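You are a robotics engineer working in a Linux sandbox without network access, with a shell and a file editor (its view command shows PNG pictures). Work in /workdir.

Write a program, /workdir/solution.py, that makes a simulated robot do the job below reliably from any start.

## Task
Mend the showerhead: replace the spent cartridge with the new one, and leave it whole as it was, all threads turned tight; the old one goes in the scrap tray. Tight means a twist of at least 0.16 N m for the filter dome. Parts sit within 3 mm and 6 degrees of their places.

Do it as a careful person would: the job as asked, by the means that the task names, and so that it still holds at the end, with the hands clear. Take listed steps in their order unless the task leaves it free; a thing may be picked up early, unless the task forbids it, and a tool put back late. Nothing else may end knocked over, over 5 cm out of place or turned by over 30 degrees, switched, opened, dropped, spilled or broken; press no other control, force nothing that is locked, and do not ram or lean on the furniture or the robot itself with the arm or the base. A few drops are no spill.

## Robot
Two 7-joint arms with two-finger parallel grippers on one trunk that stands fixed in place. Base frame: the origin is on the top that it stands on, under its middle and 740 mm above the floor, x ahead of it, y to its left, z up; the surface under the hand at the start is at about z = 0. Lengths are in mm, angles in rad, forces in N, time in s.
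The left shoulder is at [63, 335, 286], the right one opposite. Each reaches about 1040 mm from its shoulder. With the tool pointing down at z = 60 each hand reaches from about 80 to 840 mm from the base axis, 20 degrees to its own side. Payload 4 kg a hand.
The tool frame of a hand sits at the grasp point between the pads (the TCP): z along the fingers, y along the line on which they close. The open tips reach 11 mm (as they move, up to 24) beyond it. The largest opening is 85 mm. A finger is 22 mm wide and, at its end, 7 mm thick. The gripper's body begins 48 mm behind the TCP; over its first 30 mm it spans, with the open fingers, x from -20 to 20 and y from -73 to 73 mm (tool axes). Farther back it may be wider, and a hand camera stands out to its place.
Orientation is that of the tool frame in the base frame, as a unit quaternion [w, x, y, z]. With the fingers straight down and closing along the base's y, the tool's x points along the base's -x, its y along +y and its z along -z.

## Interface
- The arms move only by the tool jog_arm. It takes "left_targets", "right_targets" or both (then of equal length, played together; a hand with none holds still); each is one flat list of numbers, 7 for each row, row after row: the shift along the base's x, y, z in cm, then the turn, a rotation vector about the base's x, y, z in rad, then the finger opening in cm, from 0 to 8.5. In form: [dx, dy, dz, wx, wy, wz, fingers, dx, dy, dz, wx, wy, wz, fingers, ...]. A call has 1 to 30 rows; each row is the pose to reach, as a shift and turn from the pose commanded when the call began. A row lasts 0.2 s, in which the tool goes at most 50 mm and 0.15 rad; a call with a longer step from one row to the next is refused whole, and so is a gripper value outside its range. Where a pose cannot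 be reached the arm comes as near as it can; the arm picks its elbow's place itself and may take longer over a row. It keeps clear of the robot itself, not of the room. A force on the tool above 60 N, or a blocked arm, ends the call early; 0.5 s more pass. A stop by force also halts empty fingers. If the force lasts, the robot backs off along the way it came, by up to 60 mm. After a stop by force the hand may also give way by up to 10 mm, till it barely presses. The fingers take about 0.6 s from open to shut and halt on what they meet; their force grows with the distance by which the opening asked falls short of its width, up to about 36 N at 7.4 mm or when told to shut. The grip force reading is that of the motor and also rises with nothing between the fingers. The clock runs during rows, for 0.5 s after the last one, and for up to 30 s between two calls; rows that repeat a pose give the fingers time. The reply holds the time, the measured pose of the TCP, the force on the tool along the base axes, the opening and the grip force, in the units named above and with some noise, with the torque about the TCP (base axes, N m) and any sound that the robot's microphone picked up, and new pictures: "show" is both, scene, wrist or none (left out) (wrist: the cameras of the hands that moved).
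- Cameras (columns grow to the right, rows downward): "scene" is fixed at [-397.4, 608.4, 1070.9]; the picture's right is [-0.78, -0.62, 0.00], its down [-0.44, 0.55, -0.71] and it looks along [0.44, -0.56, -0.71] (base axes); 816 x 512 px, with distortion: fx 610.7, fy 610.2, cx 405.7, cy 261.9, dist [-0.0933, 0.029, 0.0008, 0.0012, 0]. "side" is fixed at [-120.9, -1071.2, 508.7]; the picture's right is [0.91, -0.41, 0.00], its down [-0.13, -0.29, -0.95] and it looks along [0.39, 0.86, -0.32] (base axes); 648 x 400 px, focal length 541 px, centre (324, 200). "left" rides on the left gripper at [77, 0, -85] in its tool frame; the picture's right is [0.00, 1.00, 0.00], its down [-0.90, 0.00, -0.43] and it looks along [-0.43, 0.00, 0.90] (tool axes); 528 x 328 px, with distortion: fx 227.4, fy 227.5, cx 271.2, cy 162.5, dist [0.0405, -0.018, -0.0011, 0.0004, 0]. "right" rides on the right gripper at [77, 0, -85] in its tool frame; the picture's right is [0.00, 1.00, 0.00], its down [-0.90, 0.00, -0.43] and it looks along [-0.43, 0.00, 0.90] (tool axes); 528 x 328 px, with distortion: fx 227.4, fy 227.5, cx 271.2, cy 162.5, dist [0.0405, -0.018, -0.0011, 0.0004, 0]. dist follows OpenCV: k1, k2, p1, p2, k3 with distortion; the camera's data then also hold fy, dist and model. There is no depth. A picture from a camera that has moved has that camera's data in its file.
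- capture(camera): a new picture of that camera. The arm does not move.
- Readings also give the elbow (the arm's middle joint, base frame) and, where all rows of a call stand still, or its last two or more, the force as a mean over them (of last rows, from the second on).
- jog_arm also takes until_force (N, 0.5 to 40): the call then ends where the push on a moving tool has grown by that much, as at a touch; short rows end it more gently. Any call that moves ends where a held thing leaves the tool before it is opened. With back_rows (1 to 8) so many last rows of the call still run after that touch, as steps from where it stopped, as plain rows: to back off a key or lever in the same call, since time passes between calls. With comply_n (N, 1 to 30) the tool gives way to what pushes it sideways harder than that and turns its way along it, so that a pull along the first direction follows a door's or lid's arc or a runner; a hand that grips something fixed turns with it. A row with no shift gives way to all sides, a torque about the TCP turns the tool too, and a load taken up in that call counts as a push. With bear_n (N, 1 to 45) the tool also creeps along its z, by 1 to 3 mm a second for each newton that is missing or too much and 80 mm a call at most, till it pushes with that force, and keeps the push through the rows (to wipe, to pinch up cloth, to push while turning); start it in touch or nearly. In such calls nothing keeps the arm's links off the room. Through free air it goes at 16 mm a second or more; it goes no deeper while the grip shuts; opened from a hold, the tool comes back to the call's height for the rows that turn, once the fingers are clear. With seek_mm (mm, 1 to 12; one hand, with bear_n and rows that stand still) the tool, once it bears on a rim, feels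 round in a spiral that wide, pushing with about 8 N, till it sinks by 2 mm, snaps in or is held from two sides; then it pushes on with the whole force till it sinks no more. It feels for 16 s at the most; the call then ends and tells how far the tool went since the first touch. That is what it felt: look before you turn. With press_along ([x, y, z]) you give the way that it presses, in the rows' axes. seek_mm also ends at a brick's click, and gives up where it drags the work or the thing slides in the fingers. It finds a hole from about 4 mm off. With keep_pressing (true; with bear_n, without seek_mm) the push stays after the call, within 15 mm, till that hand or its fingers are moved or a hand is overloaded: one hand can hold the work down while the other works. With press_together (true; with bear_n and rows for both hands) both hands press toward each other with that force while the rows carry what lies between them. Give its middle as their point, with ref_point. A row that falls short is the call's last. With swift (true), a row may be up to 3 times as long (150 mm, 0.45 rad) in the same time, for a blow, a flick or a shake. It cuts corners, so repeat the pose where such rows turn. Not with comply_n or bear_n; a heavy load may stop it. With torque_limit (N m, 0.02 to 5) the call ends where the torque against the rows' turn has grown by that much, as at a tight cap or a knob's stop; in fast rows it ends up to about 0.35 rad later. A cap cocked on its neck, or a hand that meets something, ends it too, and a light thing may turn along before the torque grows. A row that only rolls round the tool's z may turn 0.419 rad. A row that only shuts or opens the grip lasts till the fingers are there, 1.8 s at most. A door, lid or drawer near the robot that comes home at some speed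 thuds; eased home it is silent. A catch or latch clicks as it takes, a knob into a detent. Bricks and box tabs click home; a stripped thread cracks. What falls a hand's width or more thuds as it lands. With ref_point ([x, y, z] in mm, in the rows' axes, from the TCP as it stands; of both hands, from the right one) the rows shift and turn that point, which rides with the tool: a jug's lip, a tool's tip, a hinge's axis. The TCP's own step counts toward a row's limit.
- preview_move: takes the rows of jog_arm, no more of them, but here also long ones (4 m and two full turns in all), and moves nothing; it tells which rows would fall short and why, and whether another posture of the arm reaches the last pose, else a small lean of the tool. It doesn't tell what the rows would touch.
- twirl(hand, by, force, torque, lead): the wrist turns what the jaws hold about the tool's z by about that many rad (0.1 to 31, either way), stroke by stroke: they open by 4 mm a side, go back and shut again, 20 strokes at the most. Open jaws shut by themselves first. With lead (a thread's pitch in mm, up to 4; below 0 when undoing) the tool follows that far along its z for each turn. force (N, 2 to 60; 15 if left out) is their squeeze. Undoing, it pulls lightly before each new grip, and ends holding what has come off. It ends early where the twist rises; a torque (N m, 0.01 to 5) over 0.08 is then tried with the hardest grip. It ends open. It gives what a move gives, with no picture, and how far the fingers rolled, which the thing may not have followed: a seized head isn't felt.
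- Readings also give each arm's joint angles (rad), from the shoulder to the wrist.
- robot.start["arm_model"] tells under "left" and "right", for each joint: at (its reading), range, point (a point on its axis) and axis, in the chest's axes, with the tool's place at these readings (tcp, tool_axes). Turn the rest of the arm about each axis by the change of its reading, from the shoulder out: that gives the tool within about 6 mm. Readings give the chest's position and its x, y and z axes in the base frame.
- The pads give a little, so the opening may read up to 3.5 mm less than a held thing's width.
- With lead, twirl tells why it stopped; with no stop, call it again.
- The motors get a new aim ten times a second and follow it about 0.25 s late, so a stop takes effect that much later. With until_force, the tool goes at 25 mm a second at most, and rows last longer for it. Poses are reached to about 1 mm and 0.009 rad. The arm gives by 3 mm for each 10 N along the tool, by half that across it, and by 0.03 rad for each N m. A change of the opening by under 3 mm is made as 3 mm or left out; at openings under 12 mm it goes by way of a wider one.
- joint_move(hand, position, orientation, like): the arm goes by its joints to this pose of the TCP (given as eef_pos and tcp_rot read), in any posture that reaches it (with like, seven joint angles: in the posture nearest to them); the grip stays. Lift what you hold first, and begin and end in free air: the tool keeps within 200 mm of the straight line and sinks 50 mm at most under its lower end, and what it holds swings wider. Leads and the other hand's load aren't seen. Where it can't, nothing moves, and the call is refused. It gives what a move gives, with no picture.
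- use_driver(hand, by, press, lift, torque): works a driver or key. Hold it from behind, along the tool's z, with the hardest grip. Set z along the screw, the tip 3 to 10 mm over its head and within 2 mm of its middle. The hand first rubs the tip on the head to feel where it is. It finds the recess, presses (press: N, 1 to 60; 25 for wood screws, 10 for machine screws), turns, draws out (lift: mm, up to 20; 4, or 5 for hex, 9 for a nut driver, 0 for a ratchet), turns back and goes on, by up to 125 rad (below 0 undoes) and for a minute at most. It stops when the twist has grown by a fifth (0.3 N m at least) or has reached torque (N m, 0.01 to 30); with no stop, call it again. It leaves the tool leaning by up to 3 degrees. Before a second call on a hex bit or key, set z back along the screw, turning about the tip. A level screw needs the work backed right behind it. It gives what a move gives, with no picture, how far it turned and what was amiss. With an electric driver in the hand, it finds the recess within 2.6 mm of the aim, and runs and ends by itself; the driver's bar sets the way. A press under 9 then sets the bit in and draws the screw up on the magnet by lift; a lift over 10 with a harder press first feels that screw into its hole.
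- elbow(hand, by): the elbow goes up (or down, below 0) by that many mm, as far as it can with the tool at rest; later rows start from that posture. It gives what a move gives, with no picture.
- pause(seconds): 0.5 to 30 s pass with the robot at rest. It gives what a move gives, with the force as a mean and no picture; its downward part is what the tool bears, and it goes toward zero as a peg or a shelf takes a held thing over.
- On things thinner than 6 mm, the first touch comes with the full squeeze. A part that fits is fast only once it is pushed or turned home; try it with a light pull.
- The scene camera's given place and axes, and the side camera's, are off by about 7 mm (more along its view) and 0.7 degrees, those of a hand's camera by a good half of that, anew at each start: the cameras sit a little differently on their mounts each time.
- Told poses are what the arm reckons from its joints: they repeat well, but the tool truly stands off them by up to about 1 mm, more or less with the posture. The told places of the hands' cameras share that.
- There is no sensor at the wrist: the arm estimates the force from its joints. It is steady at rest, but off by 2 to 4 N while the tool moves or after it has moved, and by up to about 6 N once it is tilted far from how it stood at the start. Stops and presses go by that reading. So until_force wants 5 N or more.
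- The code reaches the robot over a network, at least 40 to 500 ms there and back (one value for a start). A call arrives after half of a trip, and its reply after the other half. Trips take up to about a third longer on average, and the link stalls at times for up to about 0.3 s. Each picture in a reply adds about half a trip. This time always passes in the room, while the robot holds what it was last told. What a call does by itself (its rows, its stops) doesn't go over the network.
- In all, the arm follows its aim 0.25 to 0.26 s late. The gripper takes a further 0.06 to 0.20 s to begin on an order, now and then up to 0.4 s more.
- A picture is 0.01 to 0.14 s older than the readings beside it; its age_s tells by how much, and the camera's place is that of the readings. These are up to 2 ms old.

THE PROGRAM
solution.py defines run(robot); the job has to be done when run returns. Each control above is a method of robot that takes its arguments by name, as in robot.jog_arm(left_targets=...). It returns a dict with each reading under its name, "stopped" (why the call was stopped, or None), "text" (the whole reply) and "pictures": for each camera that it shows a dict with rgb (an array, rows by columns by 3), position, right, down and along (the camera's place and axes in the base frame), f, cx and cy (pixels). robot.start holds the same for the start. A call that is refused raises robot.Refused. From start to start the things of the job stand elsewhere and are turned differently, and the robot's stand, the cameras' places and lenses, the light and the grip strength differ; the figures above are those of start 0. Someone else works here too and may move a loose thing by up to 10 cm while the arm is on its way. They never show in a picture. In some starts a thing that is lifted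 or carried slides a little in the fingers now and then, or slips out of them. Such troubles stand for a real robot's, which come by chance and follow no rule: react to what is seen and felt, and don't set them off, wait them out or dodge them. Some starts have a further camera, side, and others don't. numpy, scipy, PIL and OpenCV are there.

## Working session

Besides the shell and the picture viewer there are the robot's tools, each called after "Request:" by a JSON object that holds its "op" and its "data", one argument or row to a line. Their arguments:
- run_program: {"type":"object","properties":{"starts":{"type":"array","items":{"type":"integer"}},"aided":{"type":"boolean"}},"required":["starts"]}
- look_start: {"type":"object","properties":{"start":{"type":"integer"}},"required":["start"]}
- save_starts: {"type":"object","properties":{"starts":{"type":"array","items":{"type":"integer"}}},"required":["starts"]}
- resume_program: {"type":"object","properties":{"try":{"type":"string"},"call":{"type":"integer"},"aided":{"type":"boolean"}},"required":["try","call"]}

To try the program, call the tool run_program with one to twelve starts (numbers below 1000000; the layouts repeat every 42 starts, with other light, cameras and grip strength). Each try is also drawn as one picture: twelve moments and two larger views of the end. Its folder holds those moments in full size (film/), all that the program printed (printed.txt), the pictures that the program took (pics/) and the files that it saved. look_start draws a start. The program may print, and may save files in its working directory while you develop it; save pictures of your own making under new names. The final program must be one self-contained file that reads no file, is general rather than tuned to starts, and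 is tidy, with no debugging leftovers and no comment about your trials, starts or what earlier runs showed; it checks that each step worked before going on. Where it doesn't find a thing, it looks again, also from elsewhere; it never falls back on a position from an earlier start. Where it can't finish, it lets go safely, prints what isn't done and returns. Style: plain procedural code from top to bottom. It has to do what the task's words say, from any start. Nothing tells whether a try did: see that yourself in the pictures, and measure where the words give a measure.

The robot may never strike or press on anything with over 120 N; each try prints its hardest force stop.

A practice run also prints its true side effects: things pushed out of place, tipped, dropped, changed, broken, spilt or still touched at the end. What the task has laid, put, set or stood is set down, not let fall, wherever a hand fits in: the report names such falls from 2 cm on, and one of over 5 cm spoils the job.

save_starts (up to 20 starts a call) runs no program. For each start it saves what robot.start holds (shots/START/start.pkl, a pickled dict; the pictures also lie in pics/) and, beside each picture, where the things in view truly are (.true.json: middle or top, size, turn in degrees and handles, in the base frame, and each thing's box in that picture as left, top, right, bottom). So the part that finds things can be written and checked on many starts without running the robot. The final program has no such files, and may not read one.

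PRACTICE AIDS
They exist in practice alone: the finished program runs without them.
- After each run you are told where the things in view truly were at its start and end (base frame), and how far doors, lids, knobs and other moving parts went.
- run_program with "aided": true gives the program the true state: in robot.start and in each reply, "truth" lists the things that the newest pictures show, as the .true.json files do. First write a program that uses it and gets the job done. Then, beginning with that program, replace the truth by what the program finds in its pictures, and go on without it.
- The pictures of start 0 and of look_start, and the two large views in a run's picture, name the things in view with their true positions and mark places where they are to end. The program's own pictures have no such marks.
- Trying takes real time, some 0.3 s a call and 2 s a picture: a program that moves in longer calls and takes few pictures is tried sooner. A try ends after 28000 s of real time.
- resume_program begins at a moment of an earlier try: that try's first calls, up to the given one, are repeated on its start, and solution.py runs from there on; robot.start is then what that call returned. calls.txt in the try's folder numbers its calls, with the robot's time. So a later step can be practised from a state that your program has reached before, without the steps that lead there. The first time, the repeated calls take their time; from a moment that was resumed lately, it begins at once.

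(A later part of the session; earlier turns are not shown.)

```bash
cd /workdir && ls && wc -l src/core.py
```

```text
bad_base.txt
bad_both.txt
bad_dark.txt
bad_lost.txt
bad_mirror.txt
bad_tracked.txt
bench.py
ctx.sh
dev.sh
devlib.py
domes.pkl
e1.py
e2.py
e40.py
e41.py
e42.py
e43.py
e44.py
e45.py
e46.py
e47.py
ed.py
ev.sh
lg.sh
mk.sh
mkres.py
off.py
p1.py
p2.py
p3.py
p4.py
p5.py
p6.py
pics
runs
sheet.py
shots
solution.py
src
start0
t1.py
t10.py
t11.py
t12.py
t13.py
t14.py
t15.py
t16.py
t17.py
t18.py
t19.py
t2.py
t20.py
t21.py
t22.pkl
t22.py
t23.py
t24.py
t25.py
t26.py
t27.py
t28.py
t29.py
t3.py
t30.py
t31.py
t32.py
t33.py
t34.py
t35.py
t36.py
t37.py
t38.py
t39.py
t4.py
t40.py
t41.py
t5.py
t6.py
t7.py
t8.py
t9.py
v
var1.py
x_chaos.py
x_e.py
x_slip.py
x_survey.py
1806 src/core.py
```

```bash
cd /workdir && sed -n 1,620p src/core.py
```

```text
"""Mend the showerhead: swap its spent filter cartridge for the new one.

Lengths are in mm and angles in rad, in the robot's base frame.
A hand's "stance" is (x, y, z, heading, lean): where its TCP is, which way its camera
stands out, and how far its wrist leans that way. The jaws always close along a level line.
A thing's "place" is (x, y, z, heading, tilt): where its middle is, and which way and
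how far its axis is tipped.
"""
from types import SimpleNamespace

import cv2
import numpy as np
from scipy import ndimage
from scipy.optimize import least_squares
from scipy.spatial.distance import cdist
from scipy.spatial.transform import Rotation

HANDS = ('left', 'right')
UP = np.array([0.0, 0.0, 1.0, 0.0, 0.0])
QUARTER = np.pi / 2
NOSE_DOWN = 1.25 * QUARTER  # the tilt of a dome that lies on its shoulder and its nut
VIVID = ('blue', 'brown', 'red')
HEADINGS = np.arange(-np.pi, np.pi, np.pi / 12)
LEANS = (0, -0.3, 0.3, -0.55, 0.55, -0.8, 0.8)
NEW, SPENT = 'new cartridge', 'spent cartridge'
WHOLE = [NEW, 'cap', 'dome']  # the parts of the mended showerhead, from below

UPPER_ARM, FOREARM, WRIST = 421, 314, 309
PALM = 48                # the palm lies so far behind the TCP
WIDE = 85                # the largest opening
HIGH = 360               # a TCP height that clears everything on the table
TALL = 290               # the height assumed for anything unknown on the table
MAST = [(0, 0, 0, 0, 54, 100), (-85, 0, 52, 0, 36, 112), (0, 0, -200, 0, 26, np.inf)]

THREAD_TURN = 15.8       # from the start of the dome's thread to its seat
THREAD_RISE = 5.0
THREAD_PITCH = 2.0
PRESS = 16               # N on the dome, so that the table holds the body against the twist
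TIGHT = 0.3              # N m; well over what the job asks for
TRAY_FLOOR = 4

CELL = 5                 # the table is mapped in cells of this size
GROUND = np.stack(np.meshgrid(np.arange(-400.0, 800, CELL), np.arange(-950.0, 950, CELL),
                              [0.0], indexing='ij'), -1)[:, :, 0]


def circle(radius, z, count=24):
    angles = np.arange(count) * 2 * np.pi / count
    return np.c_[radius * np.cos(angles), radius * np.sin(angles), np.full(count, z)]


def drum(radius, low, high):
    return np.r_[circle(radius, low), circle(radius, high)]


def box(xs, ys, zs):
    return np.array([(x, y, z) for x in xs for y in ys for z in zs], float)


# Heights count from each thing's foot. "pieces" are convex and listed from below, each with
# whether it shows the thing's colour (upright chrome walls only mirror the table). "ring" is a
# crisp circle (radius, height), "seat" the foot's height in the showerhead, "entry" the height
# at which the foot starts to engage, "pinch" where the pads take hold, "girth" the width there
# and "slide" how far the part can slide down before it leaves the pads.
CARTRIDGE = dict(radius=20.5, height=66, seat=28, entry=62, pinch=44, girth=41, slide=22, ring=(20.5, 56),
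                 pieces=[(drum(20.5, 0, 56), 1), (drum(9, 56, 66), 1)])
THINGS = {
    'body': SimpleNamespace(colour='chrome', radius=55, height=62, pinch=45, girth=56, ring=(55, 9),
                            pieces=[(drum(55, 0, 9), 0), (circle(55, 9), 1), (drum(28, 30, 62), 0)]),
    'tray': SimpleNamespace(colour='red', radius=62, height=30, ring=None,
                            pieces=[(np.r_[box((-75, 75), (-55, 55), (30,)),
                                           box((-68, 68), (-48, 48), (0,))], 1)]),
    NEW: SimpleNamespace(colour='white', **CARTRIDGE),
    SPENT: SimpleNamespace(colour='brown', **CARTRIDGE),
    'cap': SimpleNamespace(colour='blue', radius=20.5, height=14, seat=84, entry=94, pinch=11, girth=41,
                           slide=14, ring=(17.5, 14), pieces=[(drum(20.5, 0, 14), 1)]),
    'dome': SimpleNamespace(colour='chrome', radius=28, height=83, seat=52 + THREAD_RISE, entry=98,
                            pinch=26, girth=56, slide=30, ring=(8.4, 83),
                            pieces=[(drum(28, 0, 44), 0), (circle(27, 45), 1),
                                    (drum(14, 56, 83), 0), (circle(13, 83), 1)]),
}
STRAINER = [(circle(18, 14), 0), (circle(14, 14), 2)]  # the cap's top face; 2 marks where the colour must not show

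now = SimpleNamespace()  # the newest readings, and all that is known of the table


class Mishap(Exception):
    """A step went wrong and may be tried again."""


class Impasse(Exception):
    """The job cannot be finished."""


# ---------------------------------------------------------------- geometry

def tipped(heading, tilt):
    """Rotation matrices that tip z by `tilt` toward `heading`."""
    ch, sh, ct, st = np.cos(heading), np.sin(heading), np.cos(tilt), np.sin(tilt)
    return np.stack([np.stack([ch * ct, -sh, ch * st], -1),
                     np.stack([sh * ct, ch, sh * st], -1),
                     np.stack([-st, 0 * st, ct], -1)], -2)


def attitude(stances):
    """The tool's axes, as columns, in each stance."""
    return tipped(stances[..., 3], stances[..., 4]) * [1, -1, -1]


def wrists(stances):
    return stances[..., :3] - WRIST * attitude(stances)[..., 2]


def wrapped(angle):
    return (angle + np.pi) % (2 * np.pi) - np.pi


def apart(one, other):
    """The level distance between places or stances."""
    return np.linalg.norm(np.asarray(one)[..., :2] - np.asarray(other)[..., :2], axis=-1)


def subdivide(corners, step, turn):
    """Evenly spaced stances along a line through the given ones."""
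    corners = np.array(corners, float)
    moves = np.diff(corners, axis=0)
    rows = np.maximum(np.linalg.norm(moves[:, :3], axis=1) / step, np.hypot(*moves[:, 3:].T) / turn)
    marks = np.r_[0, np.cumsum(rows + 1e-9)]
    along = np.linspace(0, marks[-1], int(np.ceil(marks[-1])) + 1)
    return np.column_stack([np.interp(along, marks, column) for column in corners.T])


def climb(score, start, steps):
    """Pattern search for the highest score; returns it and where it is."""
    best, value = start, score(start)
    for scale in (1, 0.5, 0.25, 0.125):
        for _ in range(12):
            trials = [best + sign * scale * step for step in steps for sign in (1, -1)]
            values = [score(trial) for trial in trials]
            if max(values) <= value:
                break
            best, value = trials[np.argmax(values)], max(values)
    return value, best


def points_of(name, place, points):
    """Points given in a thing's own frame, in the base frame."""
    return (points - [0, 0, THINGS[name].height / 2]) @ tipped(place[3], place[4]).T + place[:3]


def half_height(name, tilt):
    thing = THINGS[name]
    return thing.height / 2 * abs(np.cos(tilt)) + thing.radius * abs(np.sin(tilt))


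def resting(name, xy, floor=0, heading=0, tilt=0):
    height = THINGS[name].radius if tilt == NOSE_DOWN else half_height(name, tilt)
    return np.array([xy[0], xy[1], floor + height, heading, tilt], float)


def seated(name, body=None):
    """The place of a part in the showerhead."""
    return resting(name, now.places['body'] if body is None else body, THINGS[name].seat + now.proud.get(name, 0))


def place_of(name):
    return seated(name) if name in now.stack else now.places[name]


def top_of(name):
    """The height of a thing's top; for the body, with all that is stacked in it."""
    if name == 'body' and now.stack:
        return top_of(now.stack[-1])
    place = place_of(name)
    return place[2] + half_height(name, place[4])


def in_tray(xy):
    tray = now.places['tray']
    local = (np.r_[xy[:2], 0] - tray[:3]) @ tipped(tray[3], 0.0)
    return abs(local[0]) < 70 and abs(local[1]) < 50


def is_held(name):
    return now.held is not None and now.held.name == name


def standing_about():
    """The loose things whose places are known."""
    return [name for name in now.places if name not in now.lost and name not in now.stack and not is_held(name)]


def accounted_for():
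    """The loose things and the parts in the showerhead, as far as their places are known."""
    loose = standing_about()
    return loose + now.stack if 'body' in loose else loose


def unstack(name):
    """Stop counting a part as sitting in the showerhead."""
    now.places[name] = seated(name)
    now.stack.remove(name)
    now.proud.pop(name, 0)
    now.secured.discard(name)
    now.askew.discard(name)


def lose(name):
    """Note that a thing is not where it was thought to be."""
    if name in now.stack:
        unstack(name)
    now.lost.add(name)


def refute(name):
    """Lose a thing, and be wary of finding it at the same place again."""
    now.refuted.append((name, place_of(name)))
    lose(name)


def count_askew(name):
    """Take a part to lie on the showerhead in some unknown way."""
    if name not in now.stack:
        now.stack.append(name)
    now.lost.discard(name)
    now.askew.add(name)
    now.proud[name] = (THINGS[name].entry - THINGS[name].seat) / 3


# ---------------------------------------------------------------- moving the arms

def act(control, **arguments):
    """Call one of the robot's controls, keep its readings and notice a part that got away."""
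    try:
        now.reading = getattr(now.robot, control)(**arguments)
    except now.robot.Refused as refusal:
        raise Mishap(f'{control} was refused: {refusal}') from refusal
    held = now.held
    if held and ('left the tool' in (now.reading['stopped'] or '')
                 or width(held.hand) < THINGS[held.name].girth - 5):
        now.places[held.name] = resting(held.name, held_place())
        now.held = None
        lose(held.name)
        raise Mishap(f'the {held.name} slipped out of the fingers')
    return now.reading['stopped']


def width(hand):
    return now.reading[hand + '_gripper_width']


def tool_pose(hand):
    w, x, y, z = now.reading[hand + '_tcp_rot']
    return np.array(now.reading[hand + '_eef_pos'], float), Rotation.from_quat([x, y, z, w]).as_matrix()


def other_than(hand):
    return HANDS[1 - HANDS.index(hand)]


def side(hand):
    return 1 if hand == 'left' else -1


def azimuth(hand, points):
    offset = np.asarray(points)[..., :2] - now.shoulder[hand][:2]
    return np.arctan2(offset[..., 1], offset[..., 0])


def stance_of(hand):
    """The measured stance, its heading counted so that the last joint's stop is never passed."""
    position, axes = tool_pose(hand)
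    near = azimuth(hand, position - WRIST * axes[:, 2]) - side(hand) * now.reading[hand + '_joint angles'][6]
    heading = near + wrapped(np.arctan2(axes[0, 1], -axes[1, 1]) - near)
    return np.r_[position, heading, np.arctan2(-axes[2, 0], -axes[2, 2])]


def held_place():
    """Where the middle of the held part is."""
    position, axes = tool_pose(now.held.hand)
    return position + axes @ now.held.middle


def rows_to(hand, stances):
    position, axes = tool_pose(hand)
    turns = Rotation.from_matrix(attitude(stances) @ axes.T).as_rotvec()
    for previous, turn in zip(turns, turns[1:]):
        if np.linalg.norm(turn - previous) > np.pi:  # carry on past half a turn
            turn *= 1 - 2 * np.pi / np.linalg.norm(turn)
    rows = np.c_[(stances[:, :3] - position) / 10, turns, np.full(len(stances), now.opening[hand] / 10)]
    return {hand + '_targets': rows.ravel().tolist()}


def stand_still(hand, rows, **options):
    return act('jog_arm', **{hand + '_targets': [0, 0, 0, 0, 0, 0, now.opening[hand] / 10] * rows}, **options)


def set_fingers(hand, opening):
    now.opening[hand] = float(min(opening, WIDE))
    stand_still(hand, 3)


def glide(hand, corners, step=35, touch=None):
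    """Move through the given stances. With `touch` (N), tell whether a touch ended the move."""
    path = subdivide([stance_of(hand), *corners], step, 0.13)[1:]
    for first in range(0, len(path), 20):
        part = path[first:first + 20]
        stopped = act('jog_arm', **rows_to(hand, part), **({'until_force': touch} if touch else {}))
        if stopped and touch:
            return True
        miss = np.abs(stance_of(hand) - part[-1])
        if stopped or miss[:3].max() > 12 or miss[3:].max() > 0.1:
            raise Mishap(f'the {hand} arm fell short: {stopped or "out of reach"}')
    return False


def posture(hand, stances):
    """Elbow-up joint angles for each stance, and how strained they are (inf: out of reach)."""
    axes = attitude(stances)
    wrist = wrists(stances) - now.shoulder[hand]
    span, bearing = np.linalg.norm(wrist, axis=1), np.arctan2(wrist[:, 1], wrist[:, 0])
    elbow = np.arccos(np.clip((span ** 2 - UPPER_ARM ** 2 - FOREARM ** 2) / (2 * UPPER_ARM * FOREARM), -1, 1))
    pitch = np.arccos(wrist[:, 2] / span) - np.arctan2(FOREARM * np.sin(elbow), UPPER_ARM + FOREARM * np.cos(elbow))
    local = tipped(bearing, pitch + elbow).transpose(0, 2, 1) @ axes
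    swivel = np.arctan2(local[:, 1, 2], local[:, 0, 2])
    bend = np.arccos(np.clip(local[:, 2, 2], -1, 1))
    roll = np.arctan2(-local[:, 2, 1], local[:, 2, 0])
    sign = side(hand)
    joints = np.c_[-sign * bearing, pitch, 0 * span, elbow, sign * swivel, bend, sign * roll]
    fits = ((span > 238) & (span < 730) & (pitch > -0.3) & (bend > 0.12) & (bend < 2.0)
            & (abs(swivel) < 2.0) & (abs(roll) < 2.7) & (abs(bearing) < 2.3))
    strain = ((roll / 2.5) ** 2 + (swivel / 1.2) ** 2 + 3 * stances[:, 4] ** 2
              + 2 * np.exp((238 - span) / 30) + 2 * np.exp((span - 730) / 40))
    return joints, np.where(fits, strain, np.inf)


def mind_elbow(hand):
    """Raise an elbow that has swung out to the side, where it might meet the room."""
    bearing = azimuth(hand, wrists(stance_of(hand)))
    if abs((now.reading[hand + '_elbow'] - now.shoulder[hand]) @ [-np.sin(bearing), np.cos(bearing), 0]) > 60:
        act('elbow', hand=hand, by=300)


# ---------------------------------------------------------------- seeing

def ramp(values, low, high):
    return np.clip((values - low) / (high - low), 0, 1)


def tones(rgb):
    """Red against blue, green against both, and lightness, all as logarithms."""
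    red, green, blue = np.log(cv2.GaussianBlur(rgb.astype(np.float32), (0, 0), 0.7) + 8).transpose(2, 0, 1)
    return np.dstack([red - blue, green - (red + blue) / 2, (red + green + blue) / 3])


def table_tone(pictures):
    """The table is the bluest large surface that a camera sees."""
    pixels = np.concatenate([tones(picture['rgb'])[:190].reshape(-1, 3) for picture in pictures])
    pixels = pixels[pixels[:, 2] > np.median(pixels[:, 2]) - 0.5]
    return np.median(pixels[abs(pixels[:, 0] - np.percentile(pixels[:, 0], 12)) < 0.07], axis=0)


def camera_of(picture, mount):
    """A picture's camera, shifted and turned by the error of its mount."""
    axes = np.array([picture['right'], picture['down'], picture['along']]).T
    return SimpleNamespace(
        position=picture['position'] + axes @ mount[:3], axes=axes @ Rotation.from_rotvec(mount[3:]).as_matrix(),
        matrix=np.array([[picture['f'], 0, picture['cx']], [0, picture.get('fy', picture['f']), picture['cy']],
                         [0, 0, 1]]),
        dist=np.array(picture.get('dist', [0] * 5), float))


def project(camera, points):
    local = (points - camera.position) @ camera.axes
    x, y = np.moveaxis(local[..., :2] / np.maximum(local[..., 2:], 1), -1, 0)
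    k1, k2, p1, p2, k3 = camera.dist
    r2 = np.minimum(x * x + y * y, 3)
    radial = 1 + r2 * (k1 + r2 * (k2 + r2 * k3)) + 2 * (p1 * np.clip(y, -2, 2) + p2 * np.clip(x, -2, 2))
    bent = np.stack([x * radial + p2 * r2, y * radial + p1 * r2], -1)
    return bent * camera.matrix.diagonal()[:2] + camera.matrix[:2, 2]


def back_project(camera, pixels, z):
    """Where the rays through some pixels come down to the height z."""
    flat = cv2.undistortPoints(pixels.reshape(-1, 1, 2).astype(float), camera.matrix, camera.dist)[:, 0]
    rays = np.c_[flat, np.ones(len(flat))] @ camera.axes.T
    return (camera.position + rays * ((z - camera.position[2]) / rays[:, 2:]))[:, :2]


def sample(image, pixels):
    return ndimage.map_coordinates(image.astype(np.float32), [pixels[..., 1], pixels[..., 0]], order=1)


def fill(canvas, pixels, value):
    """Paint the convex hull of some pixels."""
    corners = np.round(np.clip(pixels, -3000, 3000) * 16).astype(np.int32)
    cv2.fillConvexPoly(canvas, cv2.convexHull(corners), value, cv2.LINE_8, 4)


def disc(radius):
    return cv2.getStructuringElement(cv2.MORPH_ELLIPSE, (2 * radius + 1,) * 2)


def fingertip(opening):
    """How far the tips reach beyond the TCP."""
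    return min(11 + (WIDE - opening) / 4, 24)


def snapshot(hand):
    picture = now.robot.capture(camera=hand)['pictures'][hand]
    return SimpleNamespace(hand=hand, picture=picture, tool=tool_pose(hand), opening=width(hand))


def robot_blocks():
    """Convex blocks round the mast and the arms' bases."""
    blocks = [drum(54, 0, 40), drum(46, 40, 80)] + [box(xs, (-30, 30), (75, 112)) for xs in ((-110, 0), (0, 80))]
    blocks += [drum(22, z, z + 40) - [0.33 * (z - 80), 0, 0] for z in range(100, 400, 40)]
    return blocks + [drum(48 if z < 200 else 85, z, z + 40) + shoulder * [1, 1, 0]
                     for shoulder in now.shoulder.values() for z in range(0, 360, 40)]


def develop(view):
    """Add a snapshot's camera, its colour classes and the pixels that the robot leaves clear."""
    view.camera = camera_of(view.picture, now.mount[view.hand])
    position, axes = view.tool
    half, tip = view.opening / 2, fingertip(view.opening) - 3
    blocks = [block * [1, sign, 1] for sign in (1, -1)
              for block in (box((-11, 11), (half, half + 10), (tip - 38, tip)),
                            box((-19, 19), (half + 3, 72), (-62, tip - 36)))]
    blocks.append(box((-20, 20), (-40, 40), (-62, -PALM)))
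    hidden = np.zeros(view.picture['rgb'].shape[:2], np.uint8)
    for block in blocks + ([now.held.rims] if now.held and now.held.hand == view.hand else []):
        fill(hidden, project(view.camera, position + block @ axes.T), 1)
    view.past_hand = cv2.dilate(hidden, disc(4)) == 0
    for block in robot_blocks():
        if ((block - view.camera.position) @ view.camera.axes[:, 2]).min() > 15:
            fill(hidden, project(view.camera, block), 1)
    view.clear = cv2.dilate(hidden, disc(4)) == 0

    tone = tones(view.picture['rgb']) - now.tone[view.hand]
    alike = view.clear & (abs(tone[..., 0]) < 0.07) & (abs(tone[..., 1]) < 0.035) & (tone[..., 2] > -0.7)
    drift = np.median(tone[alike], axis=0) if alike.sum() > 3000 else np.zeros(3)
    warm, green, light = (tone - drift).transpose(2, 0, 1)
    neutral, vivid = ramp(warm, 0.06, 0.18) * ramp(-warm, -0.75, -0.55), ramp(warm, 0.6, 0.85)
    view.colour = {'chrome': np.maximum(neutral, ramp(-light, 0.9, 1.2) * (1 - vivid) * ramp(warm, -0.2, -0.1)),
                   'white': cv2.morphologyEx(neutral * ramp(light, -0.7, -0.45), cv2.MORPH_CLOSE, disc(3)),
                   'blue': ramp(-warm, 0.1, 0.3),
                   'red': vivid * ramp(-green, 0.14, 0.24),
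                   'brown': vivid * ramp(green, -0.14, -0.06)}
    view.table = view.clear & (abs(warm) < 0.11) & (green > -0.04) & (light > -0.8)
    view.beyond = view.clear & (warm > 0.7)
    view.darkness = -light
    rgb = view.picture['rgb'].astype(np.float32) + 8
    view.warmth = rgb[..., 0] - np.exp(now.tone[view.hand][0] + drift[0]) * rgb[..., 2]
    return view


def covered_by(view, places):
    """The pixels that things may take up at these places."""
    canvas = np.zeros(view.clear.shape, np.uint8)
    for name, place in places.items():
        for piece, _ in THINGS[name].pieces:
            fill(canvas, project(view.camera, points_of(name, place, piece)), 1)
    return cv2.dilate(canvas, disc(2)) > 0


def appearance(name, place, camera):
    """The convex pieces that a thing shows to a camera, each with whether it shows the thing's colour."""
    thing, axes = THINGS[name], tipped(place[3], place[4])
    eye = (camera.position - place[:3]) @ axes + [0, 0, thing.height / 2]
    if name != 'dome':
        return thing.pieces + STRAINER if name == 'cap' and eye[2] > thing.height else thing.pieces
    if place[4] == 0:
        return thing.pieces[1:]
    pieces = [(drum(28, 0, 44), 0), (drum(22, 44, 52), 0), (drum(13, 68, 83), 0), (circle(28, 0), int(eye[2] < 0))]
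    for radius, low, high in ((8, 54, 68), (13, 68, 83), (28, 0, 44)):
        wall = drum(radius, low, high)
        normals, rays = wall * [1, 1, 0] / radius, eye - wall
        facing = (rays * normals).sum(1)
        mirrors_room = (facing > 0) & ((2 * facing[:, None] * normals - rays) @ axes[2] > 0)
        if mirrors_room.any():
            pieces.append((wall[mirrors_room], 1))
    return pieces


def shows_inlet(view, place):
    """The share of an upright dome's inlet that shows dark, or that the hand hides."""
    inlet, rim = project(view.camera, points_of('dome', place, np.array([circle(4, 83), circle(10.7, 83)])))
    darkness = sample(view.darkness, inlet)
    return np.mean((darkness > np.minimum(sample(view.darkness, rim) + 0.5, 0.9)) | (sample(view.past_hand, inlet) < 1))


def agreement(view, name, place, usable, caution):
    """How much more of its colour shows within a thing's outline than around it; -1 if out of sight.

    With `caution`, the share of the outline that cannot be seen counts against it.
    """
    thing = THINGS[name]
    offset, height = apart(place, view.camera.position), view.camera.position[2] - place[2]
    if offset > max(2.2 * height, 150):
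        return -1
    outlines = [(project(view.camera, points_of(name, place, piece)), shows)
                for piece, shows in appearance(name, place, view.camera)]
    if name == 'body':
        outlines += [(project(view.camera, points_of(part, seated(part, place), piece)), 0)
                     for part in now.stack for piece, _ in THINGS[part].pieces]
    pixels = np.concatenate([outline for outline, _ in outlines])
    band = max(2, int(6 * view.camera.matrix[0, 0] / np.linalg.norm(place[:3] - view.camera.position)))
    low, high = pixels.min(0) - band, pixels.max(0) + band + 1
    (left, top), (right, bottom) = np.clip([low, high], 0, usable.shape[::-1]).astype(int)
    in_frame = (right - left) * (bottom - top) / np.prod(high - low)
    if in_frame < 0.6:
        return -1
    inside, whole = np.zeros((2, bottom - top, right - left), np.uint8)
    for outline, shows in outlines:
        fill(inside, outline - (left, top), shows)
        fill(whole, outline - (left, top), 1)
    usable, colour = usable[top:bottom, left:right], view.colour[thing.colour][top:bottom, left:right]
    wider = cv2.dilate(whole, disc(band))
    within, around, amiss = usable & (inside == 1), usable & (wider > whole), usable & (inside == 2)
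    if within.sum() < max(0.5 * (inside == 1).sum(), 12) or around.sum() < 12:
        return -1
    against = colour[around].mean() + colour[amiss].sum() / (amiss.sum() + 5)
    if name == 'dome' and place[4] == 0 and offset < 2 * (height - thing.height / 2):
        against += 0.25 - 0.35 * shows_inlet(view, place)
    unseen = 1 - in_frame * usable[wider > 0].mean()
    return max(float(colour[within].mean() - against - caution * unseen), -0.9)


def likely_spots(view, name, usable):
    """A few spots on the table where a patch of a thing's colour and size shows."""
    thing = THINGS[name]
    height = {'body': 9, 'dome': 40}.get(name, thing.height / 2)
    pixels = project(view.camera, GROUND + [0, 0, height])
    colour = view.colour[thing.colour] * usable
    if name == 'cap':
        colour = cv2.dilate(colour, disc(4))  # from above, its colour is only a thin rim
    colour = sample(colour, pixels)
    reach = round(thing.radius / CELL)
    core, wide = (cv2.filter2D(colour, -1, disc(r) / disc(r).sum()) for r in (reach, 2 * reach))
    response = (core - wide) * now.top
    peaks = np.argwhere((response == ndimage.maximum_filter(response, reach + 2)) & (response > 0.15))
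    return [GROUND[tuple(peak)] for peak in sorted(peaks, key=lambda peak: -response[tuple(peak)])[:5]]


def ways_to_rest(name, xy):
    if name == 'body':
        return [resting(name, xy)]
    if name == 'tray':
        return [resting(name, xy, heading=heading) for heading in HEADINGS[:12]]
    floor = TRAY_FLOOR if 'tray' in now.places and in_tray(xy) else 0
    on_end = (0, np.pi) if name == 'cap' else (0,)
    on_side, off_centre = ((QUARTER, NOSE_DOWN), 20) if name == 'dome' else ((QUARTER,), 3)
    return ([resting(name, xy, floor, 0, tilt) for tilt in on_end]
            + [resting(name, xy + offset, floor, np.arctan2(offset[1], offset[0]), tilt)
               for tilt in on_side for offset in circle(off_centre, 0, 12)])


def ring_edge(view, name, place, reach):
    """Pixels on an upright thing's crisp circle, sought within `reach` of where it should be."""
    radius, z = THINGS[name].ring
    offsets = np.arange(-reach, reach + 0.1, 0.25)
    spokes = np.stack([points_of(name, place, circle(radius + offset, z, 72)) for offset in offsets], 1)
    pixels = project(view.camera, spokes)
    profile = sample(view.darkness if name == 'dome' else view.warmth, pixels)
    fall = -ndimage.gaussian_filter(profile, (0.7, 3), (0, 1), mode=('wrap', 'nearest'))
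    spoke, steepest = np.arange(72), fall.argmax(1)
    edge, strength = pixels[spoke, steepest], fall[spoke, steepest]
    clear = view.past_hand if name in ('cap', 'dome') else view.clear
    return edge[(steepest > 0) & (steepest < len(offsets) - 1) & (sample(clear, edge) > 0.99)
                & (strength > max(0.3 * np.percentile(strength, 75), 1e-3))]


def ring_misses(camera, name, place, edge):
    radius, z = THINGS[name].ring
    return apart(back_project(camera, edge, place[2] - THINGS[name].height / 2 + z), place) - radius


def pinpoint(view, name, place):
    """An upright thing's place, fitted to its crisp circle; None if the circle isn't there."""
    for reach in (5, 2):
        edge = ring_edge(view, name, place, reach)
        if len(edge) < 24:
            return None
        fit = least_squares(lambda xy: ring_misses(view.camera, name, np.r_[xy, place[2:]], edge),
                            place[:2], loss='cauchy', f_scale=0.6)
        place = np.r_[fit.x, place[2:]]
    return place if (abs(fit.fun) < 1.0).sum() >= 24 else None


def sprawls(view, name, place, usable):
    """Whether the patch of colour under a find reaches far beyond it, as at the corner of something large."""
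    patches, _ = ndimage.label(usable & (view.colour[THINGS[name].colour] > 0.5))
    outline = covered_by(view, {name: place})
    patch = patches == np.bincount(patches[outline & (patches > 0)], minlength=1).argmax()
    return (patch & ~outline).sum() > 1.5 * outline.sum()


def doubt(name, place, views, usable):
    """How much it speaks against a find that it lies where it cannot, or where something else was before."""
    refuted = any(other == name and apart(place, spot) < 20 for other, spot in now.refuted)
    in_body = name != 'body' and 'body' in standing_about() and apart(place, now.places['body']) < 48
    unsure = len(views) == 1 and (on_map(now.to_unknown, place) < 8 or sprawls(views[0], name, place, usable[0]))
    return 1.0 * (in_body or not on_map(now.top, place)) + 0.3 * refuted + 0.3 * unsure


def recognise(views, name, thorough):
    """Look for a thing in some views: (agreement, place), the agreement -1 if its place is out of sight."""
    others = {other: place_of(other) for other in accounted_for()
              if other not in (name, 'tray') and not (name == 'body' and other in now.stack)}
    colour = THINGS[name].colour
    usable = [view.clear & ~covered_by(view, others) | view.past_hand & (view.colour[colour] > 0.5) & (colour in VIVID)
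              for view in views]

    def score(place, caution=0):
        values = np.array([agreement(view, name, place, mask, caution) for view, mask in zip(views, usable)])
        values = values[values > -1]
        if not len(values):
            return -1
        return values.mean() + 0.04 * (len(values) - 1) - 0.08 * (place[4] > 0)
```

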